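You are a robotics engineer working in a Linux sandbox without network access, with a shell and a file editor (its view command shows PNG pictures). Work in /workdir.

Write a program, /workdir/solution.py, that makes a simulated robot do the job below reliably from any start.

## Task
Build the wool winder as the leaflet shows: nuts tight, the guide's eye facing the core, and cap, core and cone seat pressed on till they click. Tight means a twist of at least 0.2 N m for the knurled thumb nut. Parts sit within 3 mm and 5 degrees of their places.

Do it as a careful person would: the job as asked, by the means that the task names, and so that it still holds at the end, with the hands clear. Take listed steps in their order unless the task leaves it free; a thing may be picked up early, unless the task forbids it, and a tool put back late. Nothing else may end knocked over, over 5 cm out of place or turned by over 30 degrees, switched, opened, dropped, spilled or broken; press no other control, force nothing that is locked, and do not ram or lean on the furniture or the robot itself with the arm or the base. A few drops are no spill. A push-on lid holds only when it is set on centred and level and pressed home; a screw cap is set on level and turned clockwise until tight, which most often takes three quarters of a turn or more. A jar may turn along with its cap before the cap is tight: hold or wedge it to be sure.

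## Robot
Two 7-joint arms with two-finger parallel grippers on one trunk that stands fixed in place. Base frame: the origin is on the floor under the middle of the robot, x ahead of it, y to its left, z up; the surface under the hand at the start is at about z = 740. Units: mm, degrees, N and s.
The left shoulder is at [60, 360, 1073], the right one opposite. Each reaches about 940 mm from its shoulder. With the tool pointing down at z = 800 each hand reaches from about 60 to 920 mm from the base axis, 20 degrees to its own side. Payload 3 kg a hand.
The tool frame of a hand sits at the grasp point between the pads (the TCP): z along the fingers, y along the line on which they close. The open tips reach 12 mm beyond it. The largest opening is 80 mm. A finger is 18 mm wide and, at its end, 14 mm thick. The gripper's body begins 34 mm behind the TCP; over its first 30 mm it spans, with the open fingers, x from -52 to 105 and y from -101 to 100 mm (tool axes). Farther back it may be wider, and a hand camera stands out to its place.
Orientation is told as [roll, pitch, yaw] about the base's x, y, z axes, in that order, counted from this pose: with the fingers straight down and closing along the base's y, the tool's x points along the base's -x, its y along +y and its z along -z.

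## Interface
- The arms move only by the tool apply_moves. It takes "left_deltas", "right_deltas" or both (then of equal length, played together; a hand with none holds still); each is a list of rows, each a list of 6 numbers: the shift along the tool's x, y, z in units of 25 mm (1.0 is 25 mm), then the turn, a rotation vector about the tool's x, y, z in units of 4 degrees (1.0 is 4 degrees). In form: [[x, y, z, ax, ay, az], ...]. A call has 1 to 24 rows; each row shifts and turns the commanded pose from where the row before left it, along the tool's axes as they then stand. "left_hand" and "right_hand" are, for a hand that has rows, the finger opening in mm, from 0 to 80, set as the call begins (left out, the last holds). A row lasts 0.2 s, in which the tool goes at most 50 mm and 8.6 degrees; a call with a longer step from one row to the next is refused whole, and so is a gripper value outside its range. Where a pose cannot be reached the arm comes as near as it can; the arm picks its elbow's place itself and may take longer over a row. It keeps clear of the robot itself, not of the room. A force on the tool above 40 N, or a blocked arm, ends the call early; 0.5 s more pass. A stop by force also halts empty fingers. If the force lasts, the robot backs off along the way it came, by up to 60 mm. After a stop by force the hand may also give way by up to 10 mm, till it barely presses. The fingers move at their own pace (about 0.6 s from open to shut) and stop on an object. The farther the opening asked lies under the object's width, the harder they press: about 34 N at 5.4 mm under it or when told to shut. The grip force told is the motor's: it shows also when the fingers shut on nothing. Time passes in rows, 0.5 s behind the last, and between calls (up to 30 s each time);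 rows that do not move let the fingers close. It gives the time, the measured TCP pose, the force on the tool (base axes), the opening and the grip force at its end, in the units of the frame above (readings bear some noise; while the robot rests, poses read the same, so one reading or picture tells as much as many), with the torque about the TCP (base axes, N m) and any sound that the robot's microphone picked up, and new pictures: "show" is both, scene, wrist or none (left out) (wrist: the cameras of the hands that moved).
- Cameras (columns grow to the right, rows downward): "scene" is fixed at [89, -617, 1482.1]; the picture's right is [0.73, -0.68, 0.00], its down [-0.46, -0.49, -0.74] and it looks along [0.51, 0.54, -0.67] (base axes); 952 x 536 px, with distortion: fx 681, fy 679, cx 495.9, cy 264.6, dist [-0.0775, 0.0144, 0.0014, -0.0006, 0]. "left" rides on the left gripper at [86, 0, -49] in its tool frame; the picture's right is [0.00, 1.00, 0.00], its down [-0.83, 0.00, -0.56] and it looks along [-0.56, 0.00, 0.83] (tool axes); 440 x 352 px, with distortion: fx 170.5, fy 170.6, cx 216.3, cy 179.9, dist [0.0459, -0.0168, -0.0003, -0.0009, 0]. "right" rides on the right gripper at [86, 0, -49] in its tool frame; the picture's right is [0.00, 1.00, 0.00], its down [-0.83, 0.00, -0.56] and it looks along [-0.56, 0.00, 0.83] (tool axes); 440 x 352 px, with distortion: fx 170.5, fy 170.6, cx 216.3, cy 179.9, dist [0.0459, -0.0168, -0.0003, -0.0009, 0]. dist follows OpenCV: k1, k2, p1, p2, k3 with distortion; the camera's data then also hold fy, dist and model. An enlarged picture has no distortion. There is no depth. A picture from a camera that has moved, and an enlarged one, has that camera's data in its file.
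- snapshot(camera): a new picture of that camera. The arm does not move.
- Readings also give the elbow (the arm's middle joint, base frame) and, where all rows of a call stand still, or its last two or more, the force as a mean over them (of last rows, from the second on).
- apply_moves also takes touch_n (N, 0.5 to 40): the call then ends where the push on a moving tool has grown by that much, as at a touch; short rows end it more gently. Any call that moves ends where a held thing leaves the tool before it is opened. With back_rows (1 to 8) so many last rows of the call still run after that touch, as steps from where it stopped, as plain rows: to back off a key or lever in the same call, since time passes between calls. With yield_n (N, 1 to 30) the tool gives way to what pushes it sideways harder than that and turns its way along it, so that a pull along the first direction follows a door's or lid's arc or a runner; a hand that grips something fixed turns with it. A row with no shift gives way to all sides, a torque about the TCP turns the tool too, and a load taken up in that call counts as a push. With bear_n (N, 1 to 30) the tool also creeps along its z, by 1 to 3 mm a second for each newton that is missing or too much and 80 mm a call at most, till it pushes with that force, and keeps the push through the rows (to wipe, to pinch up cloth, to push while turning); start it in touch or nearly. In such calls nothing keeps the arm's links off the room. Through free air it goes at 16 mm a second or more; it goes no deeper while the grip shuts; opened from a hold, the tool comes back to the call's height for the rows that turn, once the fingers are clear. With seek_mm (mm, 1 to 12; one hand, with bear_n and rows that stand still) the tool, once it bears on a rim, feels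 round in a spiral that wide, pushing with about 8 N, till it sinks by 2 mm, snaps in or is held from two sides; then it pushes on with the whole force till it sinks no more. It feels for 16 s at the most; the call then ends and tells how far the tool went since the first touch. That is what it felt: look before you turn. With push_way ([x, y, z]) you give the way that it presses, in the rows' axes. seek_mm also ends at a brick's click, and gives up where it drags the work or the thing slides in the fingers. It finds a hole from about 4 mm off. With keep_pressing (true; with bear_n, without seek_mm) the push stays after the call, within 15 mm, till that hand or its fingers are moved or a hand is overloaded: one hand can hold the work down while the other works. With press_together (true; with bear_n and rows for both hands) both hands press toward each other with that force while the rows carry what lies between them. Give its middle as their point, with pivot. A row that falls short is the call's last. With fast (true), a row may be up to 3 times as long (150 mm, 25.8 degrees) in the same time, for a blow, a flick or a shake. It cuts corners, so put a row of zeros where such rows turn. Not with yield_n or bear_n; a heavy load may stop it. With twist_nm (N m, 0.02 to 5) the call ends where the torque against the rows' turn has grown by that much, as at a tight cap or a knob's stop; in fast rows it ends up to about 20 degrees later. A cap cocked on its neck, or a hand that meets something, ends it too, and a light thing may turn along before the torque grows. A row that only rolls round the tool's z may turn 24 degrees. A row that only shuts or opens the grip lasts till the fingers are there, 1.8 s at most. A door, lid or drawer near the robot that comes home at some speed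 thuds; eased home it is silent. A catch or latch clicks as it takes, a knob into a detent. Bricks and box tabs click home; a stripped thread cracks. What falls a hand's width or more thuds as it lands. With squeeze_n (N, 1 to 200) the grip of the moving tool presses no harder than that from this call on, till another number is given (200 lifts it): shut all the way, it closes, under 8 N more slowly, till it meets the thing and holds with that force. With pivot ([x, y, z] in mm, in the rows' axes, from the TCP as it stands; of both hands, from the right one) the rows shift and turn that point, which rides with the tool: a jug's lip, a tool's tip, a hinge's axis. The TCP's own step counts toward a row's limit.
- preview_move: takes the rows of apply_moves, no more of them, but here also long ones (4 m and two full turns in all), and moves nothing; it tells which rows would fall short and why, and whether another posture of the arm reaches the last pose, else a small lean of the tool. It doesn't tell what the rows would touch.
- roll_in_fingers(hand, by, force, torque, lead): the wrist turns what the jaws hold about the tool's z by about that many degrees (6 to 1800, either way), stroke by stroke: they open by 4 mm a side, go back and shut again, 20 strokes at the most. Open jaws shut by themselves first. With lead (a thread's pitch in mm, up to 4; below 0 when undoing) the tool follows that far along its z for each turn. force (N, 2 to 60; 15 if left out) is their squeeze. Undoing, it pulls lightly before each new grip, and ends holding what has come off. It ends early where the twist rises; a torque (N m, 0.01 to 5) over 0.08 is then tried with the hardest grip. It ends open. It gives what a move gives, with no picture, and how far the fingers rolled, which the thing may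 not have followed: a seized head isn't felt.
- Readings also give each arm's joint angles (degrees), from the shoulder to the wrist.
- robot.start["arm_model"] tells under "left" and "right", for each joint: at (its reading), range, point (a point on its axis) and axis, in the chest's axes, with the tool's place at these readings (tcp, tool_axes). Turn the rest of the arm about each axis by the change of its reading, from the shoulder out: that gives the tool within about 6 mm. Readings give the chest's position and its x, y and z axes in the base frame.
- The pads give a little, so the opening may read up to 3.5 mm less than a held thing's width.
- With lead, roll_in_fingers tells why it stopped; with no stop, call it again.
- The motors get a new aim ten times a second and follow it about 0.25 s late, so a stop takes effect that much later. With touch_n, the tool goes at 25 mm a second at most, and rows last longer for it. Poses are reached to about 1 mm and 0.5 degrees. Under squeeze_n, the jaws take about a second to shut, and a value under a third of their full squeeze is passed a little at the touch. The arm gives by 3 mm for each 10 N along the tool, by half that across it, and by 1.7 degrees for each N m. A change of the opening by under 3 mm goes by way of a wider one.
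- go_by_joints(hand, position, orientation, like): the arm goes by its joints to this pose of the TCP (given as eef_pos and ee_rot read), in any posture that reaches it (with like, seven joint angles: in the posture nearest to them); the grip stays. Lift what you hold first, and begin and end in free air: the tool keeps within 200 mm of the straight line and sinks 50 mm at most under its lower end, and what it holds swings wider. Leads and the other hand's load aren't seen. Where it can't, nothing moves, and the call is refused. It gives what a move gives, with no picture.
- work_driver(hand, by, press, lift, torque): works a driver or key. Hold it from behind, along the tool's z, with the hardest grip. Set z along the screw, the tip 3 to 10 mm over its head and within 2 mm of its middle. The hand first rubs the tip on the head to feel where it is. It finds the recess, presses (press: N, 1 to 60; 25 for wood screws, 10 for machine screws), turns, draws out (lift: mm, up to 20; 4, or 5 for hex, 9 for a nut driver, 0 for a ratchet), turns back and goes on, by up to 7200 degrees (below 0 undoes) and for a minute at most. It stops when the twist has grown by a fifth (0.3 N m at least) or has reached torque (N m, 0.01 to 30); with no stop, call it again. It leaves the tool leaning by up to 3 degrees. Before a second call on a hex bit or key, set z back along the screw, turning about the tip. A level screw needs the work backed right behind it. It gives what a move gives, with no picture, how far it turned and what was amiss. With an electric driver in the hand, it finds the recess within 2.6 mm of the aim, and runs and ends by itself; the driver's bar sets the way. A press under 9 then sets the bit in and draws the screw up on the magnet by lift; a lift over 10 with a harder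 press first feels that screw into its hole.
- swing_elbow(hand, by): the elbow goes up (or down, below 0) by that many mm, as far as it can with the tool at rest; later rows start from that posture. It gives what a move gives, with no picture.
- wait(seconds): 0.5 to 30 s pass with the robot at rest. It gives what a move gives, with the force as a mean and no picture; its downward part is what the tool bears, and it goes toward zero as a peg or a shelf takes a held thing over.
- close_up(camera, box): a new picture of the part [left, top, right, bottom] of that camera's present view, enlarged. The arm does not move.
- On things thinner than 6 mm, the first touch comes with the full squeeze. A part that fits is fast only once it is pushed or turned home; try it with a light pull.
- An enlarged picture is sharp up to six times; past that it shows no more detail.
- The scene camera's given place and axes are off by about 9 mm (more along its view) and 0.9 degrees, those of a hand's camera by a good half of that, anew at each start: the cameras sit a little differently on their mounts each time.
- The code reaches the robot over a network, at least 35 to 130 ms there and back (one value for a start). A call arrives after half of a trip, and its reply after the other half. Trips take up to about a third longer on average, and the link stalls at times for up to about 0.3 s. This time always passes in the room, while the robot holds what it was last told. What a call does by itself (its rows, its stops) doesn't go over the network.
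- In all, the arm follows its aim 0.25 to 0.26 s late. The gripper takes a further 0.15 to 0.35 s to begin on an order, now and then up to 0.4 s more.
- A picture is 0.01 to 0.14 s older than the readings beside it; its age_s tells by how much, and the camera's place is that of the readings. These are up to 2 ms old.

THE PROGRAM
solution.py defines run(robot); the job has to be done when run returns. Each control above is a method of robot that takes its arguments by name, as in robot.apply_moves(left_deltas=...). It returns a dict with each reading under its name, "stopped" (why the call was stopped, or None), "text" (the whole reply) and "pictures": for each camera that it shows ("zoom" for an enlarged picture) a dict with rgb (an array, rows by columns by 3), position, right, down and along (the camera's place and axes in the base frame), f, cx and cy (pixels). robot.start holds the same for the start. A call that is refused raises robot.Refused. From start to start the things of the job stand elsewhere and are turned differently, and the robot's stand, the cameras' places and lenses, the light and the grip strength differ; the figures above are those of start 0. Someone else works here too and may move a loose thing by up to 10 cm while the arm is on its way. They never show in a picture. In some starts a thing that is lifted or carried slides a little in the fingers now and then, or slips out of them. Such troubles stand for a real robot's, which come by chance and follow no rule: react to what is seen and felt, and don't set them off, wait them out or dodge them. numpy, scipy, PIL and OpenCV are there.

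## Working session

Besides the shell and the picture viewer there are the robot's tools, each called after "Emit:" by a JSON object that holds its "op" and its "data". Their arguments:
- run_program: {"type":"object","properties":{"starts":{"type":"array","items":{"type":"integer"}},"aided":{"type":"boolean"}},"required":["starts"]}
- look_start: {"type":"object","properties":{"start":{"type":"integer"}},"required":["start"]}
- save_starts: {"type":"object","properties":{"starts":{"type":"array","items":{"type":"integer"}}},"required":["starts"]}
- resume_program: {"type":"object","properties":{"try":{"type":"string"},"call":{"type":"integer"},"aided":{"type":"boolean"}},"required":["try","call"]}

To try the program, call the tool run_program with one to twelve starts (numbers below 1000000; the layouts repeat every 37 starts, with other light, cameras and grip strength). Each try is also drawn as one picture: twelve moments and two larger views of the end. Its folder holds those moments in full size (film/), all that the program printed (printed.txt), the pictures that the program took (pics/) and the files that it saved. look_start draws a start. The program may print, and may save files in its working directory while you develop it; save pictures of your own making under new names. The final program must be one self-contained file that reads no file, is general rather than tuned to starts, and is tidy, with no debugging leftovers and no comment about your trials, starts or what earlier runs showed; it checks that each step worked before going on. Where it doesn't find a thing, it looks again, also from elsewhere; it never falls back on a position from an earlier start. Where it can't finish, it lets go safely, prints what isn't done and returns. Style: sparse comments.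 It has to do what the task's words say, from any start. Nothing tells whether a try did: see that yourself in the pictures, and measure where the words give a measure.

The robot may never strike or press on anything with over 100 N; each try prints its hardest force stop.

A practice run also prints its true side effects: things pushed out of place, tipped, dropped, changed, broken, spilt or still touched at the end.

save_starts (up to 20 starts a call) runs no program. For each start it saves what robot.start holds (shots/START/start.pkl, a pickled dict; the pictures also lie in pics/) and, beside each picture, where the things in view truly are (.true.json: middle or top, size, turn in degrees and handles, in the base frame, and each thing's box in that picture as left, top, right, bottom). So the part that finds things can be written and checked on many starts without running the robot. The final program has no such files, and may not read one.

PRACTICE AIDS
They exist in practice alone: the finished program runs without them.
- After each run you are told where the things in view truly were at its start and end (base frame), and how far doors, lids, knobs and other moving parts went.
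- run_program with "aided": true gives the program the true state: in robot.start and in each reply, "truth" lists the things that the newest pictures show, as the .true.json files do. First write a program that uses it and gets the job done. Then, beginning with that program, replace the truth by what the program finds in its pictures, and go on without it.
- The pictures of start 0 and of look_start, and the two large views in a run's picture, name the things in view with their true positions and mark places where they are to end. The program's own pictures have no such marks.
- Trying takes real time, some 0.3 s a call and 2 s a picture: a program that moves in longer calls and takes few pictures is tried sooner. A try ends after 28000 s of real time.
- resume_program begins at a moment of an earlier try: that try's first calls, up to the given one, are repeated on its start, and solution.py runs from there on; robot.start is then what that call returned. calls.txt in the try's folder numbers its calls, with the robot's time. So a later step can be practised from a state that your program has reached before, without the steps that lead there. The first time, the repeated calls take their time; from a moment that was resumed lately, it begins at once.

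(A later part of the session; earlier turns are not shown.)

```bash
cd /workdir/dev; cat m_arm.py; cat m_models.py
```

```text
# ---------------------------------------------------------------- the arms

LENS = Pose([86, 0, -49], np.array([[0, 1, 0], [-0.829, 0, -0.559], [-0.559, 0, 0.829]]).T)
STRETCH = 711.0
ROLLS = (-197.0, 107.0)


class Trouble(Exception):
    """A step did not work; it may be tried again."""


class Slipped(Trouble):
    pass


class Blocked(Trouble):
    pass


def note(*words):
    pass


@functools.lru_cache(None)
def fingers(opening):
    shape, h = Shape(), opening / 2
    for side in (1, -1):
        tip = rectangle(-9, 9, side * h, side * (h + 14.5))
        knuckle = rectangle(-10.5, 10.5, side * (h + 9), side * (h + 27.5))
        shape.solid(tip, -8, 12).solid(knuckle, -34, -22)
        shape.pieces.append(np.r_[at_height(knuckle, -22), at_height(tip, -8)])
    return shape


PALM = (Shape().solid(rectangle(-23, 23, -101, 101), -70, -34).solid(rectangle(-32, 32, -101, 101), -100, -55)
        .solid(rectangle(-56, -23, -17, 17), -90, -50).solid(rectangle(68, 116, -23, 23), -97, -44)
        .solid(rectangle(23, 68, -20, 20), -100, -62))
WRIST = Shape().solid(polygon(52, 12), -170, -100).solid(polygon(75, 12), -280, -170)
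HAND_CLOUD = np.r_[PALM.cloud(8), WRIST.cloud(25)]
HAND_CLOUD = HAND_CLOUD[np.maximum(PALM.distance(HAND_CLOUD), -HAND_CLOUD[:, 2] - 101) > -1]
# balls that fill the wrist's bend and the forearm's end: outward from the tool's axis, aside, toward the elbow
BEND = np.array([(88, 10, 0), (88, -35, 0), (88, -80, 0), (78, 35, 0), (60, -100, 0), (105, -45, 0), (88, -20, 70)])
UNDERSIDE = np.r_[at_height(polygon(16, 4), -52), at_height(polygon(40, 9), -35)]
FINGER_CLOUD = fingers(0).cloud(4.5)
FINGER_CLOUD = FINGER_CLOUD[np.abs(FINGER_CLOUD[:, 1]) > 3]


def hand_cloud(opening):
    return np.r_[FINGER_CLOUD + np.sign(FINGER_CLOUD) * [0, opening / 2, 0], HAND_CLOUD]


def pointing_down(p, yaw=0.0, pitch=0.0):
    return Pose(p, rot_z(yaw) @ turn([0, pitch, 0]) @ TOOL_DOWN)


def backed(tool, by):
    return tool.shifted(-tool.axis * by)


def stacked(poses):
    return np.array([pose.p for pose in poses]), np.array([pose.R for pose in poses])


class Arm:
    def __init__(self, robot, side):
        self.robot, self.side, self.sign = robot, side, 1 if side == 'left' else -1
        self.shoulder = np.array([60.0, 360.0 * self.sign, 1073.0])
        self.park = pointing_down([430, 480 * self.sign, 1030])
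        self.camera, self.optics = Camera(), robot.start['pictures'][side]
        self.load = self.grip = self.base = None
        self.clicks = 0
        self.read(robot.start)
        self.aim, self.held_width = self.pose, 0.0

    def read(self, reply):
        def reading(name):
            return reply[f'{self.side}_{name}']

        R = Rotation.from_euler('xyz', reading('ee_rot'), degrees=True).as_matrix() @ TOOL_DOWN
        self.pose, self.joints = Pose(reading('eef_pos'), R), list(reading('joint angles'))
        self.force, self.torque = np.array(reading('contact_force')), np.array(reading('wrist_torque'))
        self.width, self.text, self.stopped = reading('gripper_width'), reply['text'], reply['stopped']
        self.clicks += any(line.startswith('heard') and ('snap' in line or 'click' in line) for line in self.text.split('\n'))
        if self.load:
            self.load.pose = self.pose @ self.grip

    def posture(self, p, R):
        """How far the arm is stretched and its last joint is turned with the tool at these poses."""
        z = R[..., 2]
        back = self.shoulder - (p - 207 * z)
        along = (back * z).sum(-1)
        stretch = np.hypot(np.linalg.norm(back - along[..., None] * z, axis=-1) - 88, along)
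        back = back + 150 * UP
        roll = self.sign * np.degrees(np.arctan2((back * R[..., 1]).sum(-1), (back * R[..., 0]).sum(-1)))
        return stretch, wrap(roll + 45) - 45

    def wrist(self, p, R):
        """Points under the wrist's bend, with the tool at these poses."""
        z = R[..., 2]
        back = unit(self.shoulder + 150 * UP - (p - 207 * z))
        aside = unit(np.cross(z, back))
        centres = BEND @ np.stack([np.cross(aside, z), aside, back], -2) + (p - 207 * z)[..., None, :]
        return (centres[..., None, :] + UNDERSIDE).reshape(*p.shape[:-1], -1, 3)

    def strain(self, p, R, give=0.0):
        """Zero for easy poses, more near the arm's limits, infinite beyond them."""
        stretch, roll = self.posture(p, R)
        room = np.minimum(roll - ROLLS[0], ROLLS[1] - roll) - 20 * np.hypot(R[..., 0, 2], R[..., 1, 2])
        cost = np.maximum(stretch - 685, 0) / 12 + np.maximum(30 - room, 0) / 15
        return np.where((stretch < STRETCH) & (stretch > 230) & (room > -give), cost, np.inf)

    def effort(self, goal):
        """Roughly the seconds that it takes to get to a pose."""
        rolls = self.posture(*stacked([self.aim, goal]))[1]
        return max(norm(goal.p - self.aim.p) / 240, abs(rolls[1] - rolls[0]) / 42) / 3

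    def glide(self, a, b):
        """Poses from a to b, rolling the way that the last joint allows."""
        lean = turn_of(swing(a.axis, b.axis))
        spin = Pose(R=(turn(lean) @ a.R).T @ b.R).yaw
        options = []
        for angle in (spin, spin - np.copysign(360, spin)):
            count = int(max(norm(b.p - a.p) / 8, np.hypot(angle, norm(lean)) / 2.5)) + 2
            poses = [Pose(a.p + t * (b.p - a.p), turn(t * lean) @ a.R @ rot_z(t * angle))
                     for t in np.linspace(0, 1, count)]
            options.append((np.abs(np.diff(self.posture(*stacked(poses))[1])).max() > 90, abs(angle), poses))
        return min(options, key=lambda option: option[:2])[2]

    def rows(self, path, mm, degrees):
        """Rows along a path, none longer than given; a pose given twice is a stop at a corner."""
        rows, last, spent = [], self.aim, 0.0

        def step_to(pose):
            nonlocal last, spent
            rows.append(np.r_[last.inv(pose.p) / 25, turn_of(last.R.T @ pose.R) / 4].tolist())
            last, spent = pose, 0.0

        for a, b in zip([self.aim] + path, path):
            vector = turn_of(a.R.T @ b.R)
            length, done = max(norm(b.p - a.p) / mm, norm(vector) / degrees), 0.0
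            while spent + length - done > 1:
                done += 1 - spent
                step_to(Pose(a.p + (b.p - a.p) * done / length, a.R @ turn(vector * done / length)))
            spent += length - done
            if a is b and spent:
                step_to(b)
                step_to(b)
        step_to(path[-1])
        return rows

    def play(self, rows, opening=None, **options):
        """Plays rows; tells whether they ran to their end."""
        if opening is not None:
            options[f'{self.side}_hand'] = float(np.clip(opening, 0, 80))
        for i in range(0, len(rows), 24):
            self.read(self.robot.apply_moves(**{f'{self.side}_deltas': rows[i:i + 24]}, **options))
            for row in np.array(rows[i:i + 24]):
                self.aim = self.aim @ Pose(row[:3] * 25, turn(row[3:] * 4))
            cut_short = bool(self.stopped) or 'out of reach' in self.text
            if 'on the row' in self.text:
                self.aim = Pose(self.pose.p, self.aim.R if not np.any(np.array(rows)[:, 3:]) else self.pose.R)
            elif cut_short or 'bear_n' in options or 'yield_n' in options:
                self.aim = self.pose
            if self.load and self.width < max(self.held_width - 5, 2):
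                raise Slipped(f'the {self.load.kind.name} left the fingers')
            if cut_short:
                return False
        return True

    def go(self, path, opening=None, mm=48.0, degrees=8.3, **options):
        path = path if isinstance(path, list) else [path]
        return self.play(self.rows(path, mm, degrees), opening, **options)

    def pause(self, rows=1, opening=None, **options):
        return self.play([[0.0] * 6] * rows, opening, **options)

    def roll(self, angle, step=24.0, **options):
        count = int(abs(angle) / step) + 1
        return self.play([[0.0] * 5 + [float(angle) / count / 4]] * count, **options)

    def rebase(self):
        """Counts the next move from where the tool is, so that it makes up for the error so far."""
        self.aim = self.pose

    @property
    def wound(self):
        return abs(self.joints[0]) > 110 or max(abs(self.joints[2]), abs(self.joints[4])) > 70

    def unwind(self):
        """Goes by the joints to the parking place, with the elbow straight up."""
        like = [18.0 * self.sign, -25.0, 0.0, 148.0, 0.0, 57.0, 18.0 * self.sign]
        self.read(self.robot.go_by_joints(hand=self.side, position=self.park.p.tolist(), orientation=[0.0] * 3, like=like))
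        self.rebase()

    def would_reach(self, *goals):
        path = [pose for a, b in zip((self.aim,) + goals, goals) for pose in self.glide(a, b)]
        stops = [self.aim] + path[len(path) % 20 or 1::len(path) // 20 + 1] + path[-1:]
        rows = [np.r_[a.inv(b.p) / 25, turn_of(a.R.T @ b.R) / 4].tolist() for a, b in zip(stops, stops[1:])]
        return 'would fall short' not in self.robot.preview_move(**{f'{self.side}_deltas': rows})['text']

    def picture(self, box):
        reply = self.robot.close_up(camera=self.side, box=[int(x) for x in box])
        return View(reply['pictures']['zoom'], self.camera, (fingers(round(self.width)), self.pose))

    def look(self, points, margin=8.0):
        """An enlarged picture that holds these points."""
        q = (self.pose @ LENS @ Pose(self.camera.mount[:3], turn(self.camera.mount[3:6]))).inv(points)
        depth = np.maximum(q[:, 2:], 20)
        flat = q[:, :2] / depth
        r2 = np.minimum((flat ** 2).sum(1, keepdims=True), 2)
        f, (k1, k2) = self.optics['f'], self.optics['dist'][:2]
        pixels = f * flat * (1 + k1 * r2 + k2 * r2 ** 2) + [self.optics['cx'], self.optics['cy']]
        size = np.array(self.optics['rgb'].shape[1::-1])
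        low, high = (np.clip(x, 0, size) for x in (pixels.min(0), pixels.max(0)))
        extent = size * np.clip(((high - low + 2 * f * margin / depth.mean()) / size).max(), 1 / 5.5, 1)
        corner = np.clip((low + high - extent) / 2, 0, size - extent)
        return self.picture(np.r_[corner, corner + extent])


# ---------------------------------------------------------------- the winder's parts

TABLE = 740.0
PLATE = 12.0
STUD_1, AXLE_A, AXLE_B, AXLE_C, STUD_2 = (-55, 0), (0, 0), (60.7, 0), (97.3, 0), (151.2, 0)
PEG, TENSION_STUD, SOCKET = (231.6, 0), (186.3, -65.3), (97.3, -70.3)
BASE_OUTLINE = rectangle(-84.1, 265.8, -94.8, 44.3)
LABEL = rectangle(-58.9, 45.6, -84.5, -62.1)

# where the fingers can close: a line from z0 to z1, the width there and the ways to close
Hold = namedtuple('Hold', 'z0 z1 width at turns', defaults=((0, 0), tuple(range(0, 360, 15))))


class Kind:
    def __init__(self, name, shape, colours='', holds=(), count=1, period=0, tone=(0, 9), flips=False,
                 clarity=1.0, step=3.5):
        self.name, self.shape, self.holds, self.count = name, shape, holds, count
        self.colours, self.trim = (names.split() for names in colours.partition('+')[::2])
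        self.period, self.tone, self.flips, self.clarity = period, tone, flips, clarity
        self.round = period < 180
        self.corners, self.cloud = shape.corners, shape.cloud(step)
        self.middle = (self.corners.min(0) + self.corners.max(0)) / 2
        self.radius = np.linalg.norm(self.corners - self.middle, axis=1).max()
        self.height = self.corners[:, 2].max()
        sides = np.sort(np.ptp(self.corners, axis=0))
        self.areas = 0.6 * sides[0] * sides[1], sides[1] * sides[2]

    def resting(self, R, level=TABLE):
        return Pose([0, 0, level - (self.corners @ R[2]).min()], R)

    def rests(self):
        """The ways in which it can lie on a flat surface, the usual one first."""
        weights = [ConvexHull(piece).volume for piece in self.shape.pieces]
        mass = np.average([piece.mean(0) for piece in self.shape.pieces], 0, weights)
        hull = ConvexHull(self.corners)
        ups = []
        for face, corners in zip(hull.equations, self.corners[hull.simplices]):
            foot = mass - face[:3] * (face[:3] @ mass + face[3])
            share = np.linalg.lstsq(np.r_[corners.T, [[1, 1, 1]]], np.r_[foot, 1], rcond=None)[0]
            up = np.array([np.hypot(*face[:2]), 0, -face[2]]) if self.round else -face[:3]
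            if share.min() > -0.12 and all(angle_between(up, other) > 9 for other in ups):
                ups.append(up)
        return [swing(up, UP) for up in sorted(ups, key=lambda up: -up[2]) if not (self.flips and up[2] < -0.5)]


def tube(radius, height, bore):
    return Shape().drum(radius, 0, height).ring(bore, height, n=24)


def gear(teeth, tip, hub, hexagon):
    shape = Shape().solid(polygon(tip - 2, 24), 0, 10)
    for k in range(teeth):
        Q = rot_z(360 * k / teeth)
        for side in (1, -1):
            shape.line(Q @ [tip - 3.2, side * 1.58, 10], Q @ [tip - 0.3, side * 0.83, 10], 2)
        shape.line(Q @ [tip, -0.83, 10], Q @ [tip, 0.83, 10], 1)
    if hexagon:
        return shape.drum(hub, 10, 32).prism(polygon(9.35, 6, phase=30), 32, 44).ring(4.05, 44, n=24)
    return shape.drum(hub, 10, 22).ring(4.05, 22, n=24)


def spring_shape():
    shape = tube(6.55, 17.6, 4.7)
    for k in range(5):
        shape.ring(6.55, 1.6 + 3.2 * k, n=18)
    return shape


def cover_shape():
    shape = Shape().prism(rectangle(-70.3, 166.4, -26.1, 26.1), 0, 6, 30)
    for at, r in ((STUD_1, 3.47), (AXLE_A, 11.57), (AXLE_B, 4.44), (AXLE_C, 11.57), (STUD_2, 3.47)):
        shape.ring(r, 6, at, 24)
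    return shape


def crank_shape():
    knob = (44.3, 0)
    shape = tube(14.42, 23.9, 4.3).prism(rectangle(12, 51.6, -7.5, 7.5), 17.5, 23.2, 12)
    shape.cone(5.6, 23.2, 10, 32, knob, 3).cone(10, 32, 10, 56.1, knob)
    return shape.cone(10, 56.1, 8, 57.5, knob, 2).ring(8, 57.5, knob, 24)


def guide_shape():
    shape = Shape().prism(rectangle(-7.45, 7.45, -7.45, 7.45), 18.7, 47.3, 12).cone(2.4, 47.3, 2.4, 90, n=24)
    shape.solid(rectangle(-5, 5, -5, 5), 0, 18.7)
    eye, forward = np.array([0, 0, 103.5]), turn([90, 0, 0])
    for r in (13.6, 8.1):
        shape.points.append(at_height(polygon(r, 24), 0) @ forward.T + eye)
        shape.tangents.append(at_height(polygon(1, 24, phase=90), 0) @ forward.T)
    outer, inner = polygon(13.3, 10), polygon(8.8, 10)
    for k in range(10):
        sector = np.array([outer[k - 1], outer[k], inner[k], inner[k - 1]])
        shape.pieces.append(np.r_[at_height(sector, -2.4), at_height(sector, 2.4)] @ forward.T + eye)
    return shape


def fittings_shape():
    shape = Shape().outline(LABEL, PLATE - 0.3, 20).solid(LABEL, PLATE - 1, PLATE - 0.6)
    for at, r, top in ((STUD_1, 3, 59.1), (AXLE_A, 4, 79.7), (AXLE_B, 4, 45.6), (AXLE_C, 4, 55.6),
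                       (STUD_2, 3, 59.1), (PEG, 5, 25.2), (TENSION_STUD, 3, 75.1)):
        shape.cone(r, PLATE, r, top - 0.4, at, 12).ring(r - 1.15, top, at, 14)
    for at in (AXLE_A, AXLE_B, AXLE_C):
        shape.ring(6.85, 13.6, at, 20).solid(polygon(6.85, 10, at), PLATE, 13.4)
    shape.drum(10.9, PLATE, 23.7, TENSION_STUD).prism(rectangle(-11, 11, -11, 11) + SOCKET, PLATE, 29.6)
    shape.outline(rectangle(-5.35, 5.35, -5.35, 5.35) + SOCKET, 29.6)
    return shape.solid(rectangle(-108, -84, -39, -11), 0, 8).solid(rectangle(266, 290, -39, -11), 0, 8)


def rack_shape():
    shape = Shape().prism(rectangle(-30.1, 30.1, -20.3, 147), 0, 7, 20).prism(rectangle(-11, 11, -11, 11), 7, 25)
    shape.drum(2.4, 7, 20, (0, 39), 12).drum(3.65, 7, 28, (0, 80.5), 12)
    return shape.prism(rectangle(-14, 14, 121, 130.5), 7, 24)


def stand_shape():
    shape = Shape().solid(rectangle(-28, 132, -5, 5), 0, 14)
    return shape.solid(rectangle(-34.5, -21.5, -35, 35), 0, 14).solid(rectangle(125.5, 138.5, -35, 35), 0, 14)


def leaflet_shape():
    shape = Shape()
    shape.pieces.append(np.r_[at_height(rectangle(-212, 212, -2, 200), 0),
                              at_height(rectangle(-212, 212, 130, 200), 275)])
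    return shape


BLACK, GREY, WHITE = (0, 0.62), (0.35, 1.6), (0.7, 9)
WHITE_GEAR = Kind('white gear', gear(36, 37.85, 11, True), 'plain', [Hold(11, 32, 22)], period=60, tone=WHITE)
YELLOW_GEAR = Kind('yellow gear', gear(24, 25.8, 9, False), 'yellow', [Hold(11, 22, 18), Hold(0, 10, 51)],
                   period=15)
ORANGE_GEAR = Kind('orange gear', gear(12, 13.8, 11, True), 'red wood', [Hold(11, 32, 22), Hold(0, 10, 27)], period=60)
SPACER = Kind('spacer', tube(8, 25, 3.45), 'plain', [Hold(0, 25, 16)], 2, tone=BLACK, flips=True)
COVER = Kind('gear cover', cover_shape(), 'plain', [Hold(0, 6, 52.2, (u, 0), (0, 180)) for u in (48, 36, 64)],
             period=360, tone=WHITE, flips=True, step=5)
NUT = Kind('thumb nut', Shape().cone(7.6, 0, 7.6, 5.2, n=3).ring(7.6, 0).ring(3.1, 0, n=24).drum(13.35, 5.2, 16.2)
           .ring(3.3, 16.2, n=24), 'plain', [Hold(5.2, 16.2, 26.5)], 3, tone=GREY)
CRANK = Kind('crank', crank_shape(), 'red + plain', [Hold(0, 24, 29), Hold(32, 56, 20, (44.3, 0))], period=360)
PLATTER = Kind('platter', Shape().drum(14.25, 0, 12.5).drum(26.9, 12.5, 20.85).drum(11.45, 20.85, 38.6)
               .cone(11.45, 38.6, 9.25, 41.3, n=2).ring(9.25, 41.3), 'plain',
               [Hold(22, 38.6, 23), Hold(0, 12, 28.5), Hold(12.5, 20.85, 54)], tone=BLACK)
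CAP = Kind('axle cap', Shape().drum(8.95, 0, 13).cone(8.95, 13, 5, 16, n=3).ring(5, 16, n=24), 'plain',
           [Hold(0, 13, 18)], tone=BLACK)
CORE = Kind('core', Shape().drum(26, 0, 7.9).drum(16.9, 7.9, 20.1).cone(16.9, 20.1, 14.45, 80.4, n=20)
            .ring(14.45, 80.4).cone(14.45, 80.4, 12, 82, n=1), 'teal',
            [Hold(55, 80, 30), Hold(9, 40, 33.5), Hold(0, 7.9, 52)])
DISC = Kind('tension disc', Shape().solid(polygon(6, 12), 0, 9.05).drum(14, 1.2, 7.85).ring(3.55, 9.1, n=24),
            'plain', [Hold(1.2, 7.85, 28)], 2, tone=WHITE, flips=True)
SPRING = Kind('tension spring', spring_shape(), 'plain', [Hold(0, 17.6, 13)], tone=GREY, flips=True,
              clarity=0.7)
CONE = Kind('cone seat', Shape().drum(25, 0, 15.2).cone(25, 15.2, 23, 26.4, n=5).cone(23, 26.4, 14.45, 35.75, n=5)
            .ring(14.45, 35.75), 'plain', [Hold(0, 18, 50)], tone=GREY, clarity=0.8)
GUIDE = Kind('yarn guide', guide_shape(), 'green + plain',
             [Hold(91, 116, 5.4, (0, 0), (0, 180)), Hold(19, 47, 15, (0, 0), (0, 90, 180, 270))], period=180)
SOCKET_RIM = Kind('socket', Shape().outline(polygon(9.75, 6, phase=30), 0, 14).solid(polygon(14, 6), 1, 2), period=60)
FITTINGS = fittings_shape()
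BASE = Kind('base', fittings_shape().outline(BASE_OUTLINE, PLATE - 0.8, 60).solid(BASE_OUTLINE, 0, PLATE - 0.6),
            'blue', period=360, step=4)
RACK = Kind('rack', rack_shape(), 'wood', period=360, step=5)
STAND = Kind('stand', stand_shape(), 'wood', period=360, step=5)
LEAFLET = Kind('leaflet', leaflet_shape(), 'plain blue teal green red yellow wood', period=360, step=5)
WALL = Kind('wall', Shape().solid(rectangle(-950, 950, 200, 215), 699, 700), step=5)
PARTS = (WHITE_GEAR, YELLOW_GEAR, ORANGE_GEAR, SPACER, COVER, NUT, CRANK, PLATTER, CAP, CORE, DISC, SPRING, CONE,
         GUIDE)


def alikes(kind):
    return next((group for group in ((NUT, DISC), (SPACER, CAP, SPRING)) if kind in group), (kind,))


class Seat:
    """A part's place on the base: its height there, and the height at which it first meets the work."""

    def __init__(self, kind, at, height, entry, finish=None, drop=0.0):
        self.kind, self.at, self.height, self.entry, self.finish, self.drop = kind, at, height, entry, finish, drop
        self.thing, self.done = None, False

    def covers(self, other):
        under_cover = other.at[1] == 0 and other.at != PEG
        return self.height > other.height and (self.at == other.at or other.height <= 37 <= self.height
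                                               and under_cover and self.at[1] == 0)


def leaflet_steps():
    return [Seat(WHITE_GEAR, AXLE_A, 14, 79.7), Seat(YELLOW_GEAR, AXLE_B, 14, 45.6), Seat(ORANGE_GEAR, AXLE_C, 14, 55.6),
            Seat(SPACER, STUD_1, 12, 59.1), Seat(SPACER, STUD_2, 12, 59.1), Seat(COVER, AXLE_A, 37, 79.7),
            Seat(NUT, STUD_1, 43, 59.1, 'screw'), Seat(NUT, STUD_2, 43, 59.1, 'screw'),
            Seat(CRANK, AXLE_A, 46, 79.7), Seat(PLATTER, AXLE_C, 46, 58),
            Seat(CAP, AXLE_A, 70.5, 79.7, 'press'), Seat(CORE, AXLE_C, 67, 87.3, 'press'),
            Seat(DISC, TENSION_STUD, 24, 75.1, drop=6.5), Seat(DISC, TENSION_STUD, 33, 75.1),
            Seat(SPRING, TENSION_STUD, 42, 75.1), Seat(NUT, TENSION_STUD, 59.6, 75.1, 'screw'),
            Seat(CONE, PEG, 12, 25.2, 'press'), Seat(GUIDE, SOCKET, 12, 29.6)]


# the gear whose turn decides how a part must be turned, and the part's step: a tooth or a side of the hexagon
KEYED = {YELLOW_GEAR: (WHITE_GEAR, 15), ORANGE_GEAR: (YELLOW_GEAR, 30), CRANK: (WHITE_GEAR, 60),
         PLATTER: (ORANGE_GEAR, 60)}
TOOTH = {WHITE_GEAR: 10, YELLOW_GEAR: 15, ORANGE_GEAR: 30}
```

```bash
cd /workdir/dev; cat m_vision.py; cat dbg.py; cat hook.py; cat exp2.py; cat exp3.py
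```

```text
# ---------------------------------------------------------------- pictures

# log(red / green) and log(blue / green) of each colour, with the table's as the camera's white balance
TABLE_CHROMA = np.array([-0.25, -0.21])
CHROMAS = [('table', -0.25, -0.21), ('table', -0.43, -0.38), ('plain', 0.0, 0.0), ('plain', 0.0, -0.1),
           ('blue', -0.3, 0.24), ('blue', -0.55, 0.35), ('teal', -0.8, 0.0), ('teal', -1.3, 0.02),
           ('green', -0.85, -0.75), ('yellow', 0.2, -1.15), ('yellow', 0.3, -1.7), ('red', 0.9, -0.7),
           ('red', 0.65, -0.15), ('red', 1.2, -0.2), ('wood', 0.28, -0.5)]
COLOURS = ['table', 'blue', 'plain', 'teal', 'green', 'yellow', 'red', 'wood']
FAINT = 0.25


def chroma_of(rgb):
    soft = cv2.GaussianBlur(rgb.astype(np.float32), (0, 0), 0.8) + 5
    return np.log(soft[..., ::2] / soft[..., 1:2]), soft.mean(2)


class Camera:
    """What is known of a hand's camera: how it sits on its mount and how it shows the table."""

    def __init__(self):
        self.mount, self.tint, self.light = np.zeros(7), np.zeros(2), 140.0

    def balance(self, views):
        chroma, light = (np.concatenate(x) for x in zip(*(chroma_of(view.rgb[::2, ::2]) for view in views)))
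        green = (chroma[..., 0] < -0.08) & (chroma[..., 1] < -0.04) & (light > 50)
        if green.any():
            self.tint, self.light = np.median(chroma[green], 0) - TABLE_CHROMA, np.median(light[green])


class View:
    """A picture without distortion and the camera that took it."""

    def __init__(self, picture, camera, hand):
        self.rgb, self.camera, self.hand = np.ascontiguousarray(picture['rgb']), camera, hand
        self.f, self.c = picture['f'], np.array([picture['cx'], picture['cy']])
        axes = Rotation.from_matrix(np.c_[picture['right'], picture['down'], picture['along']])
        self.given = Pose(picture['position'], axes.as_matrix())
        self.size = np.array(self.rgb.shape[1::-1])
        self.blockers = [hand]
        self.soft = cv2.GaussianBlur(np.sqrt(self.rgb.astype(np.float32) + 12), (0, 0), 0.9)
        self.update()

    def update(self):
        mount = self.camera.mount
        self.pose = self.given @ Pose(mount[:3], turn(mount[3:6]))
        self.focal = self.f * (1 + mount[6] / 100)

    def sorted(self):
        """Each pixel's colour, and its brightness as a share of the table's around it."""
        chroma, light = chroma_of(self.rgb)
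        chroma -= self.camera.tint.astype(np.float32)
        nearest = np.argmin([(chroma[..., 0] - a) ** 2 + (chroma[..., 1] - b) ** 2 for _, a, b in CHROMAS], 0)
        names = np.array([COLOURS.index(name) for name, _, _ in CHROMAS], np.uint8)[nearest]
        table = ((names == COLOURS.index('table')) & (light > 35)).astype(np.float32)
        weight, total = (cv2.blur(x, (151, 151)) for x in (table, table * light))
        tone = light * (weight + 0.01) / (total + 0.008 * self.camera.light)
        names[(tone < 0.3) & (names <= COLOURS.index('blue'))] = COLOURS.index('plain')
        return names, tone

    def grain(self):
        """The way of the edge at each pixel, as a doubled angle, with a length under one."""
        gx, gy = (cv2.Sobel(self.soft, -1, a, 1 - a, scale=1 / 8) for a in (1, 0))
        xx, yy, xy = (gx * gx).sum(2), (gy * gy).sum(2), (gx * gy).sum(2)
        return np.dstack([xx - yy, 2 * xy]) / (xx + yy + FAINT ** 2)[..., None]

    def mask(self, *colours):
        return np.isin(COLOURS, colours)[self.sorted[0]]

    def project(self, points):
        q = (np.asarray(points, float) - self.pose.p) @ self.pose.R
        scale = self.focal / np.maximum(q[..., 2], 1.0)
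        return np.stack([q[..., 0] * scale + self.c[0], q[..., 1] * scale + self.c[1]], -1)

    def rays(self, pixels):
        d = (np.asarray(pixels, float) - self.c) / self.focal
        return np.concatenate([d, np.ones_like(d[..., :1])], -1) @ self.pose.R.T

    def on_level(self, pixels, z):
        d = self.rays(pixels)
        return self.pose.p + d * (z - self.pose.p[2]) / np.minimum(d[..., 2:], -1e-3)

    def scale(self, point):
        """Pixels per mm at a point."""
        return self.focal / max((point - self.pose.p) @ self.pose.axis, 1.0)

    def inside(self, pixels, border=2):
        return ((pixels >= border) & (pixels <= self.size - 1 - border)).all(-1)

    def shows(self, points, border=2):
        """The share of these points that lie in the picture."""
        return self.inside(self.project(points), border).mean()

    def sees(self, points):
        """The share of these points that lie in the picture and behind nothing."""
        seen = self.inside(self.project(points))
        for shape, pose in self.blockers:
            seen[seen] = ~shape.hides(pose.inv(points[seen]), pose.inv(self.pose.p), 0.3)
        return seen.mean()

    def showing(self, mask):
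        """This view with a mask for its picture."""
        view = copy.copy(self)
        view.soft = cv2.GaussianBlur(np.dstack([mask * np.float32(3)] * 3), (0, 0), 1.2)
        return view

    def silhouette(self, shape, pose):
        mask = np.zeros(self.size[::-1], np.uint8)
        pixels = (np.clip(self.project(pose(shape.corners)), -2e4, 2e4) * 16).astype(np.int32)
        for piece in np.split(pixels, np.cumsum([len(piece) for piece in shape.pieces[:-1]], dtype=int)):
            cv2.fillConvexPoly(mask, cv2.convexHull(piece), 1, shift=4)
        return mask.view(bool)


class Edges:
    """Where a picture should show the edges of a shape, and what it shows across them."""

    STEP = 0.5

    def __init__(self, view, shape, pose):
        eye = pose.inv(view.pose.p)
        points, tangents = shape.edges(eye)
        world = pose(points)
        pixels = view.project(world)
        along = view.project(world + tangents @ pose.R.T * 0.1) - pixels
        self.scale = view.scale(world.mean(0))
        keep = view.inside(pixels, 3) & (np.linalg.norm(along, axis=1) > 0.025 * self.scale)
        keep[keep] = ~shape.hides(points[keep], eye)
        for other, place in view.blockers:
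            keep[keep] = ~other.hides(place.inv(world[keep]), place.inv(view.pose.p), 0.3)
        self.view, self.points = view, points[keep]
        self.world, self.pixels, self.normals = world[keep], pixels[keep], unit(along[keep][:, ::-1] * [1, -1])
        self.offsets = self.strength = self.ridge = None

    def support(self, shifts=((0, 0, 0),)):
        """For each shift, how well the picture's edges follow the shape's: about 0 for chance, 1 at best."""
        if len(self.points) < 8:
            return np.zeros(len(shifts))
        some = slice(None, None, len(self.points) // 200 + 1)
        view, (nx, ny) = self.view, self.normals[some].T
        points, shifts = np.float32(view.pose.inv(self.world[some])), np.float32(np.array(shifts) @ view.pose.R)
        x, y, z = (points[:, i] + shifts[:, [i]] for i in range(3))
        x, y = (np.float32(view.focal) * q / z + np.float32(c) for q, c in zip((x, y), view.c))
        grain = cv2.remap(view.grain, x, y, cv2.INTER_LINEAR).reshape(len(shifts), -1)
        return grain @ np.float32(np.c_[nx * nx - ny * ny, 2 * nx * ny]).ravel() / len(points)

    def sample(self, reach):
        half = int(max(reach * self.scale, 3) / self.STEP) + 2
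        self.offsets = np.arange(-half, half + 1) * self.STEP
        steps = np.arange(-half - 1, half + 2) * self.STEP
        x, y = (np.float32(self.pixels[:, [i]] + steps * self.normals[:, [i]]) for i in (0, 1))
        nx, ny = np.float32(self.normals.T[..., None])
        profile = sum(cv2.remap(self.view.soft, x + k * ny, y - k * nx, cv2.INTER_CUBIC,
                                borderMode=cv2.BORDER_REPLICATE) for k in (-1.6, 0, 1.6)) / 3
        self.strength = s = np.sqrt((profile[:, 2:] - profile[:, :-2]) ** 2 @ np.ones(3, np.float32))
        self.ridge = np.zeros_like(s)
        self.ridge[:, 1:-1] = np.sqrt(s[:, 1:-1]) * ((s[:, 1:-1] >= s[:, :-2]) & (s[:, 1:-1] > s[:, 2:]))
        return self

    def shift(self, pose):
        return ((self.view.project(pose(self.points)) - self.pixels) * self.normals).sum(1)

    def peaks(self, around, spread):
        """For each point the offset of the best edge near an offset, and its weight."""
        s = self.strength
        merit = self.ridge * np.exp(-0.5 * ((self.offsets - around[:, None]).astype(np.float32) / spread) ** 2)
        k = np.clip(merit.argmax(1), 1, s.shape[1] - 2)
        i = np.arange(len(k))
        a, b, c = s[i, k - 1], s[i, k], s[i, k + 1]
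        offset = self.offsets[k] + self.STEP * np.clip((c - a) / np.maximum(2 * (2 * b - a - c), 1e-6), -1, 1)
        return offset, b ** 2 / (b ** 2 + FAINT ** 2) * (self.ridge[i, k] > 0)


def support(views, kind, pose):
    edges = [Edges(view, kind.shape, pose) for view in views]
    return sum(e.support()[0] * len(e.points) for e in edges) / max(sum(len(e.points) for e in edges), 1)


def snap(view, kind, poses, radius, ways=((1, 0, 0), (0, 1, 0))):
    """The pose, among these and their shifts along two ways, whose edges the picture shows best."""
    step = max(1.5 / view.scale(poses[0](kind.middle)), radius / 24)
    count = int(radius / step)
    grid = (np.indices((2 * count + 1,) * 2).reshape(2, -1).T - count) * step
    grid = grid[np.hypot(*grid.T) <= radius]
    shifts, toll = grid @ np.array(ways, float), 0.03 * (grid ** 2).sum(1) / max(radius, 1) ** 2
    scores = np.array([Edges(view, kind.shape, pose).support(shifts) - toll for pose in poses])
    i, k = np.unravel_index(scores.argmax(), scores.shape)
    return poses[i].shifted(shifts[k])


def adjust(views, shape, place, spreads, reaches, x=None):
    """Fits the argument of place, which gives the shape's pose, to the edges in the views."""
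    prior = 1 / np.array(spreads, float) ** 2
    x = np.zeros(len(prior)) if x is None else x
    for reach in reaches:
        pose = place(x)
        edges = [e.sample(2 * reach) for e in (Edges(view, shape, pose) for view in views) if len(e.points)]
        if not edges:
            break
        J = np.array([np.concatenate([e.shift(pose) for e in edges])
                      for pose in map(place, x + 0.02 * np.eye(len(x)))]).T / 0.02
        counts = [len(e.points) for e in edges]
        scale = np.repeat([e.scale for e in edges], counts)
        noise = np.maximum(0.3 * scale, 1.2) * max(reach, 1)
        d = np.zeros(len(x))
        for _ in range(4):
            now = np.split(J @ d, np.cumsum(counts)[:-1])
            offset, weight = np.hstack([e.peaks(c, max(reach * e.scale, 1.2)) for e, c in zip(edges, now)])
            weight = weight / (noise * (1 + ((offset - J @ d) / np.maximum(reach * scale / 2, 0.6)) ** 2)) ** 2
            d = np.linalg.solve(J.T @ (J * weight[:, None]) + np.diag(prior), J.T @ (weight * offset) - prior * x)
        x = x + d
    place(x)
    return x


def refine(views, kind, pose, spreads, axes=np.eye(3), reaches=(1.6, 0.9, 0.6)):
    """Fits a pose; the spreads tell how far it may shift along the axes and turn about them."""
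    middle = pose(kind.middle)

    def place(x):
        vector = axes @ x[3:]
        if not kind.period:
            vector = vector - pose.axis * (vector @ pose.axis)
        return pose.turned(vector, middle).shifted(axes @ x[:3])

    return place(adjust(views, kind.shape, place, spreads, reaches))


def spins(kind, pose, step=2.0, span=None):
    """The pose turned about the part's own axis, in steps."""
    span = kind.period if span is None else span
    return [pose @ Pose(R=rot_z(a)) for a in np.arange(-span / 2, span / 2 + 0.1, step)]


def centre_of(mask):
    x, y, w, h = cv2.boundingRect(mask.view(np.uint8))
    m = cv2.moments(mask[y:y + h + 1, x:x + w + 1].astype(np.uint8), True)
    return np.array([m['m10'], m['m01']]) / max(m['m00'], 1) + [x, y]


class Blob:
    """A patch of a part's main colour; where the picture is not 'telling', a part could hide."""

    def __init__(self, view, mask, telling):
        self.view, self.mask, self.telling = view, mask, telling | mask
        self.centre, self.area = centre_of(mask), np.count_nonzero(mask)

    def shown(self, kind, pose):
        return self.view.silhouette(kind.shape, pose) & self.telling

    def overlap(self, kind, pose):
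        whole = self.view.silhouette(kind.shape, pose)
        shown = whole & self.telling
        share = np.count_nonzero(shown) / max(np.count_nonzero(whole), 1)
        return np.count_nonzero(shown & self.mask) / np.count_nonzero(shown | self.mask) * min(1, 0.3 + share)

    def place(self, kind, pose):
        """The pose shifted on its level till the part covers the patch."""
        middle = pose(kind.middle)
        aim = self.view.on_level(self.centre, middle[2])
        pose = pose.shifted(aim - middle)
        for _ in range(2):
            shown = self.shown(kind, pose)
            if shown.any():
                pose = pose.shifted(aim - self.view.on_level(centre_of(shown), middle[2]))
        return pose

    def fits_tone(self, kind):
        tone = np.percentile(self.view.sorted[1][self.mask], 60)
        return float(np.clip(1 - 3 * max(kind.tone[0] - tone, tone - kind.tone[1]), 0.3, 1))


def disc_of(radius):
    return cv2.getStructuringElement(cv2.MORPH_ELLIPSE, (2 * int(radius) + 1,) * 2)
import pickle,sys,time,glob
from sol import *
from mont import mont
np.set_printoptions(precision=2,suppress=True,linewidth=170)
PAL=dict(table=(90,140,90),plain=(255,255,255),blue=(255,80,0),teal=(255,255,0),green=(0,255,0),yellow=(0,255,255),red=(0,0,255),wood=(0,120,200))
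def labels(v):
    n,t=v.sorted;im=np.zeros(v.rgb.shape,np.uint8)
    for k,c in PAL.items():im[n==COLOURS.index(k)]=c
    im[(n==2)&(t<.62)]=(0,0,0);return im
def draw(v,items,z=1,im=None):
    im=cv2.resize(v.rgb[...,::-1] if im is None else im,None,fx=z,fy=z,interpolation=cv2.INTER_CUBIC)
    for shape,pose in items:
        e=Edges(v,shape,pose)
        for p in e.pixels: cv2.circle(im,tuple((((p+.5)*z-.5)*8).astype(int)),8,(255,0,255),-1,cv2.LINE_AA,3)
    return im
def load(run): return pickle.load(open(glob.glob(f'/workdir/runs/{run}')[0]+'/log.pkl','rb'))
def calls(run):
    f=open(sorted(glob.glob(f'/workdir/runs/{run}'))[-1]+'/log.pkl','rb');out=[]
    while True:
        try: out.append(pickle.load(f))
        except Exception: return out
def opened(r):
    r=dict(r);r['pictures']={n:{**p,'rgb':cv2.imdecode(p['rgb'],1)} for n,p in r['pictures'].items()};return r
class End(BaseException): pass
class Replay:
    replayed=True
    class Refused(Exception):pass
    def __init__(s,run,stop=10**9):
        s.L=calls(run);s.start=opened(s.L[0][2]);s.n=0;s.clock=0;s.stop=stop
    def __getattr__(s,name):
        def call(**k):
            s.n+=1
            if s.n>=min(len(s.L),s.stop): raise End()
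            if name=='preview_move' and s.L[s.n][0]!=name: s.n-=1;return {'text':''}
            while s.L[s.n][0]!=name and (name=='close_up' or s.L[s.n][0]=='preview_move'): s.n+=1
            if s.L[s.n][0]!=name:
                s.n-=1;m=s.n
                while s.L[m][0] not in('apply_moves','start'):m-=1
                return opened(s.L[m][2])
            r=s.L[s.n][2];s.clock=r.get('clock',s.clock);return opened(r)
        return call
NAMES={'large white gear':WHITE_GEAR,'yellow gear':YELLOW_GEAR,'small orange gear':ORANGE_GEAR,'black spacer':SPACER,'gear cover':COVER,'red crank':CRANK,'black platter':PLATTER,'yarn guide':GUIDE,'white tension disc':DISC,'tension spring':SPRING,'black axle cap':CAP,'teal core':CORE,'knurled thumb nut':NUT}
def truths(L):
    out=[]
    for n,k,r in L:
        for t in r.get('truth') or []:
            kind=NAMES.get(t['name'],CONE if 'cone' in t['name'] else None)
            if kind and not any(k is kind and norm(c-t['centre'])<3 for k,c,_ in out): out.append((kind,np.array(t['centre']),t))
    return out
def compare(w,L):
    T=truths(L);bad=[];err=[]
    for kind,c,t in T:
        x=min(w.parts(),key=lambda x:norm(x.centre-c));d=norm(x.centre-c)
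        if x.kind is not kind: bad.append(f'{kind.name} as {x.kind.name}'+str({k.name[:9]:round(float(v),2) for k,v in x.scores.items()}))
        if d>(7 if kind is CRANK else 3.5): bad.append(f'{kind.name}{c} off {d:.0f}')
        elif kind is not CRANK: err.append(d)
    print(len(T),'true',len(w.parts()),'found; mean err %.2f max %.2f'%(np.mean(err),np.max(err)),'min score',np.round(min(t.scores[t.kind] or 9 for t in w.parts()),2),bad)

import sol
_h=open('/workdir/dev/hook.py').read();exec(_h[_h.index('_KINDS = '):_h.index('def _saving')])
sol.note=lambda *a:print(*[round(float(w),2) if isinstance(w,(float,np.floating)) else w for w in a])
class Still:
    class Refused(Exception):pass
    "answers previews only"
    def __init__(s,run): s.start=opened(calls(run)[0][2])
    def preview_move(s,**k): return {'text':''}
def job_at(run,n,replay=False):
    r=Replay(run) if replay else Still(run)
    j=Job(r);_restore(j,pickle.load(open(sorted(glob.glob(f'/workdir/runs/{run}'))[-1]+f'/state_{n}.pkl','rb')))
    if replay: r.n=n
    return j
_job_at=job_at
def job_at(run,n,replay=False):
    j=_job_at(run,n,replay)
    if not replay:
        for a in j.world.arms:
            def play(rows,opening=None,a=a,**k):
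                for row in np.array(rows): a.aim=a.aim@Pose(row[:3]*25,turn(row[3:]*4))
                a.pose=a.aim
                if a.load:a.load.pose=a.pose@a.grip
                return True
            a.play=play
    return j


# ---- development hook
import pickle as _pickle, time as _time, traceback as _tb
np.set_printoptions(precision=2, suppress=True, linewidth=200)
class _Logged:
    def __init__(s, robot):
        s._r, s.start, s.Refused, s.log, s.clock = robot, robot.start, robot.Refused, open('log.pkl', 'wb'), robot.start['clock']
        s.truth = {}
        s._put('start', {}, robot.start)
    def _put(s, name, k, r):
        r = dict(r)
        r['pictures'] = {n: {**p, 'rgb': cv2.imencode('.png', np.ascontiguousarray(p['rgb']))[1]} for n, p in (r.get('pictures') or {}).items()}
        _pickle.dump((name, k, r), s.log); s.log.flush()
    def __getattr__(s, name):
        def call(**k):
            r = getattr(s._r, name)(**k)
            s.clock = r.get('clock', s.clock); s.n = s.__dict__.get('n', 0) + 1
            s._put(name, k, r)
            return r
        return call
_notes = open('notes.txt', 'w') if __name__ != 'sol' else None
def _fmt(w):
    if isinstance(w, (float, np.floating)): return round(float(w), 2)
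    if isinstance(w, (tuple, list)): return '(' + ' '.join(str(_fmt(x)) for x in w) + ')'
    return w
def note(*words):
    print('[%d %.0fs]' % (ROBOT.__dict__.get('n', 0), ROBOT.clock), *map(_fmt, words), file=_notes, flush=True)
cv2.setNumThreads(1)
_KINDS = {k.name: k for k in PARTS + (BASE, LEAFLET, WALL, RACK, STAND)}
def _state(job):
    w = job.world; P = lambda p: p and (p.p, p.R)
    return dict(things=[(t.kind.name, P(t.pose), {k.name: v for k, v in t.scores.items()}, t.seat and job.seats.index(t.seat)) for t in w.things],
                done=[s.done for s in job.seats], table=w.table,
                arms=[(vars(a.camera), P(a.base), P(a.aim), P(a.pose), a.width, a.load and w.things.index(a.load), P(a.grip), a.held_width) for a in w.arms])
def _restore(job, st, live=False):
    w = job.world; P = lambda p: p and Pose(*p)
    w.things, w.table, w.surveyed = [], st['table'], True
    for name, pose, scores, seat in st['things']:
        t = Thing(_KINDS[name], P(pose)); t.scores = {_KINDS[k]: v for k, v in scores.items()}; w.things.append(t)
        if seat is not None: t.seat = job.seats[seat]; t.seat.thing = t
    for s, d in zip(job.seats, st['done']): s.done = d
    w.base, w.rack = w.parts(BASE)[0], w.parts(RACK)[0]
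    for a, (cam, base, aim, pose, width, load, grip, held) in zip(w.arms, st['arms']):
        vars(a.camera).update(cam); a.base = P(base)
        if not live: a.aim, a.pose, a.width = P(aim), P(pose), width
        a.load, a.grip, a.held_width = (None if load is None else w.things[load]), P(grip), held
def _saving(f):
    def g(self, *a, **k):
        if type(ROBOT).__name__ != 'Replay':
            _pickle.dump(_state(self), open('state_%d.pkl' % ROBOT.__dict__.get('n', 0), 'wb'))
        if f.__name__ != 'recover': note('==', f.__name__, a[0].kind.name)
        return f(self, *a, **k)
    return g
for _n in ('fit', 'press', 'screw', 'recover'): setattr(Job, _n, _saving(getattr(Job, _n)))
_run = run
def run(robot):
    global ROBOT
    ROBOT = robot if type(robot).__name__ == 'Replay' else _Logged(robot)
    t = _time.process_time()
    try:
        _run(ROBOT)
    except Exception:
        if type(robot).__name__ == 'Replay': raise
        note(_tb.format_exc()); print(_tb.format_exc()[-600:])
    print('cpu %.0f s, clock %.0f s' % (_time.process_time() - t, ROBOT.clock))
import os
_start=int(os.getcwd().split('start')[-1])
_DROPS={1:[SPACER,CAP,SPRING,GUIDE],2:[ORANGE_GEAR,NUT,CORE,CONE],4:[YELLOW_GEAR,SPACER,CRANK,PLATTER],5:[WHITE_GEAR,COVER,CAP,DISC,GUIDE]}.get(_start%37,[])
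_aim=Job.aim
def _dropping(self,arm,seat,goal,check=True):
    if seat.kind in _DROPS:
        _DROPS.remove(seat.kind);w=self.world;thing=arm.load
        kind=thing.kind
        if kind is COVER: thing.kind=WHITE_GEAR
        spot=self.free_spots(thing)[0][0].p;thing.kind=kind
        options=[]
        for yaw in range(0,360,20):
            tool=pointing_down(spot,yaw)@Pose(R=turn([0,50*(kind is not COVER),0]))
            tool=tool.raised(TABLE+22-tool(np.r_[hand_cloud(40),arm.grip(kind.cloud)])[:,2].min())
            gap=w.terrain().gap(tool(np.r_[hand_cloud(60),arm.grip(kind.cloud)]),True)
            options.append((arm.strain(tool.p,tool.R)+arm.effort(tool)+10*(gap<5),yaw,tool))
        w.travel(arm,min(options)[2]);note('DROP',kind.name,thing.centre)
        arm.play([[0.]*6]*3,arm.held_width+25) if setattr(arm,'load',None) is None else 0
        arm.load=thing
        raise Slipped('dropped on purpose')
    return _aim(self,arm,seat,goal,check)
Job.aim=_dropping

_steps=leaflet_steps
def leaflet_steps(): return _steps()[3:8]
_count=[0]
def _tighten(arm,span):
    robot=arm.robot;_count[0]+=1
    def nut():
        r=robot.apply_moves(**{arm.side+'_deltas':[[0.]*6]},show='both')
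        return [(t['centre'][2],t['yaw']) for t in r.get('truth') or [] if 'nut' in t['name'] and norm((np.array(t['centre'])-arm.pose.p)[:2])<6]
    def say(w): note('X',w,'yaw',arm.pose.yaw,'w',arm.width,'T',arm.torque,bool(arm.stopped),nut())
    home=arm.pose
    def regrip():
        arm.pause(opening=34);arm.go(home);arm.pause(opening=0,squeeze_n=200)
    arm.pause(opening=0,squeeze_n=200);say('shut')
    if _count[0]==1:
        for tw,step in((0.12,2),(0.16,2),(0.2,2),(0.24,2),(0.28,2),(0.24,8),(0.28,8),(0.32,8),(0.28,23),(0.35,23)):
            arm.roll(46,step,twist_nm=tw);say(f'twist {tw} step {step}');regrip()
        for bear in(10,25):
            arm.roll(40,2,twist_nm=0.3,bear_n=bear);say(f'bear {bear}');regrip()
    else:
        arm.pause(opening=34)
        for tq in (0.2,0.2,0.25,0.35):
            r=robot.roll_in_fingers(hand=arm.side,by=180,force=60,torque=tq,lead=1.0);arm.read(r);arm.rebase()
            note('X',[x for x in r['text'].split('\n') if not x.startswith(('left_','right_','chest'))]);say('rif %s'%tq)
    regrip();arm.pause(opening=34);arm.roll(60);arm.pause(opening=0,squeeze_n=200)
    for k in range(16):
        arm.roll(-3,1.6);say('undo')
    return True
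Job.tighten=staticmethod(_tighten)
```

```bash
cd /workdir/dev; ls ../runs | tail -22; grep -h " X " ../runs/021*/notes.txt | grep -A1 -i "roll" | cut -c1-420 | head -40
```

```text
016_start17
016_start18
016_start3
017_start0
017_start12
017_start14
017_start3
018_start1
018_start2
018_start4
018_start5
019_start10
019_start11
019_start38
019_start49
019_start6
019_start7
019_start8
019_start9
020_start7
021_start7
021_start8
[286 501s] X (clock: 501.2 stops so far: 1, the hardest at 40 N fingers rolled: 2.0 strokes: 2 stopped: the twist at the wrist rose to the torque asked for)
[287 502s] X rif 0.2 yaw -126.3 w 40.7 T [-0.01  0.   -0.05] True ()
[288 515s] X (clock: 514.8 stops so far: 1, the hardest at 40 N fingers rolled: 1.0 strokes: 2 stopped: the twist at the wrist rose to the torque asked for)
[289 516s] X rif 0.2 yaw -127.6 w 40.7 T [-0.04 -0.04  0.03] True ()
[290 528s] X (clock: 528.5 stops so far: 1, the hardest at 40 N fingers rolled: 2.0 strokes: 2 stopped: the twist at the wrist rose to the torque asked for)
[291 529s] X rif 0.25 yaw -132.2 w 40.7 T [ 0.01 -0.01 -0.01] True ()
[292 541s] X (clock: 540.7 stops so far: 1, the hardest at 40 N fingers rolled: 180.0 strokes: 2)
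[293 542s] X rif 0.35 yaw 47.5 w 40.8 T [ 0.03  0.02 -0.01] False ((791.0 -62.0))
--
[319 511s] X (clock: 511.2 fingers rolled: 12.0 strokes: 2 stopped: the twist at the wrist rose to the torque asked for)
[320 512s] X rif 0.2 yaw -115.2 w 39.4 T [-0.03 -0.01 -0.02] True ((791.0 140.0))
[321 525s] X (clock: 524.6 fingers rolled: 0.0 strokes: 2 stopped: the twist at the wrist rose to the torque asked for)
[322 525s] X rif 0.2 yaw -115.6 w 40.5 T [ 0.   -0.01  0.  ] True ((791.0 139.0))
[323 538s] X (clock: 538.3 fingers rolled: 1.0 strokes: 2 stopped: the twist at the wrist rose to the torque asked for)
[324 539s] X rif 0.25 yaw -116.6 w 39.3 T [-0.03 -0.01  0.01] True ((791.0 138.0))
[325 552s] X (clock: 552.0 fingers rolled: 2.0 strokes: 2 stopped: the twist at the wrist rose to the torque asked for)
[326 553s] X rif 0.35 yaw -124.0 w 40.3 T [ 0.01 -0.01 -0.01] True ((791.0 131.0))
```

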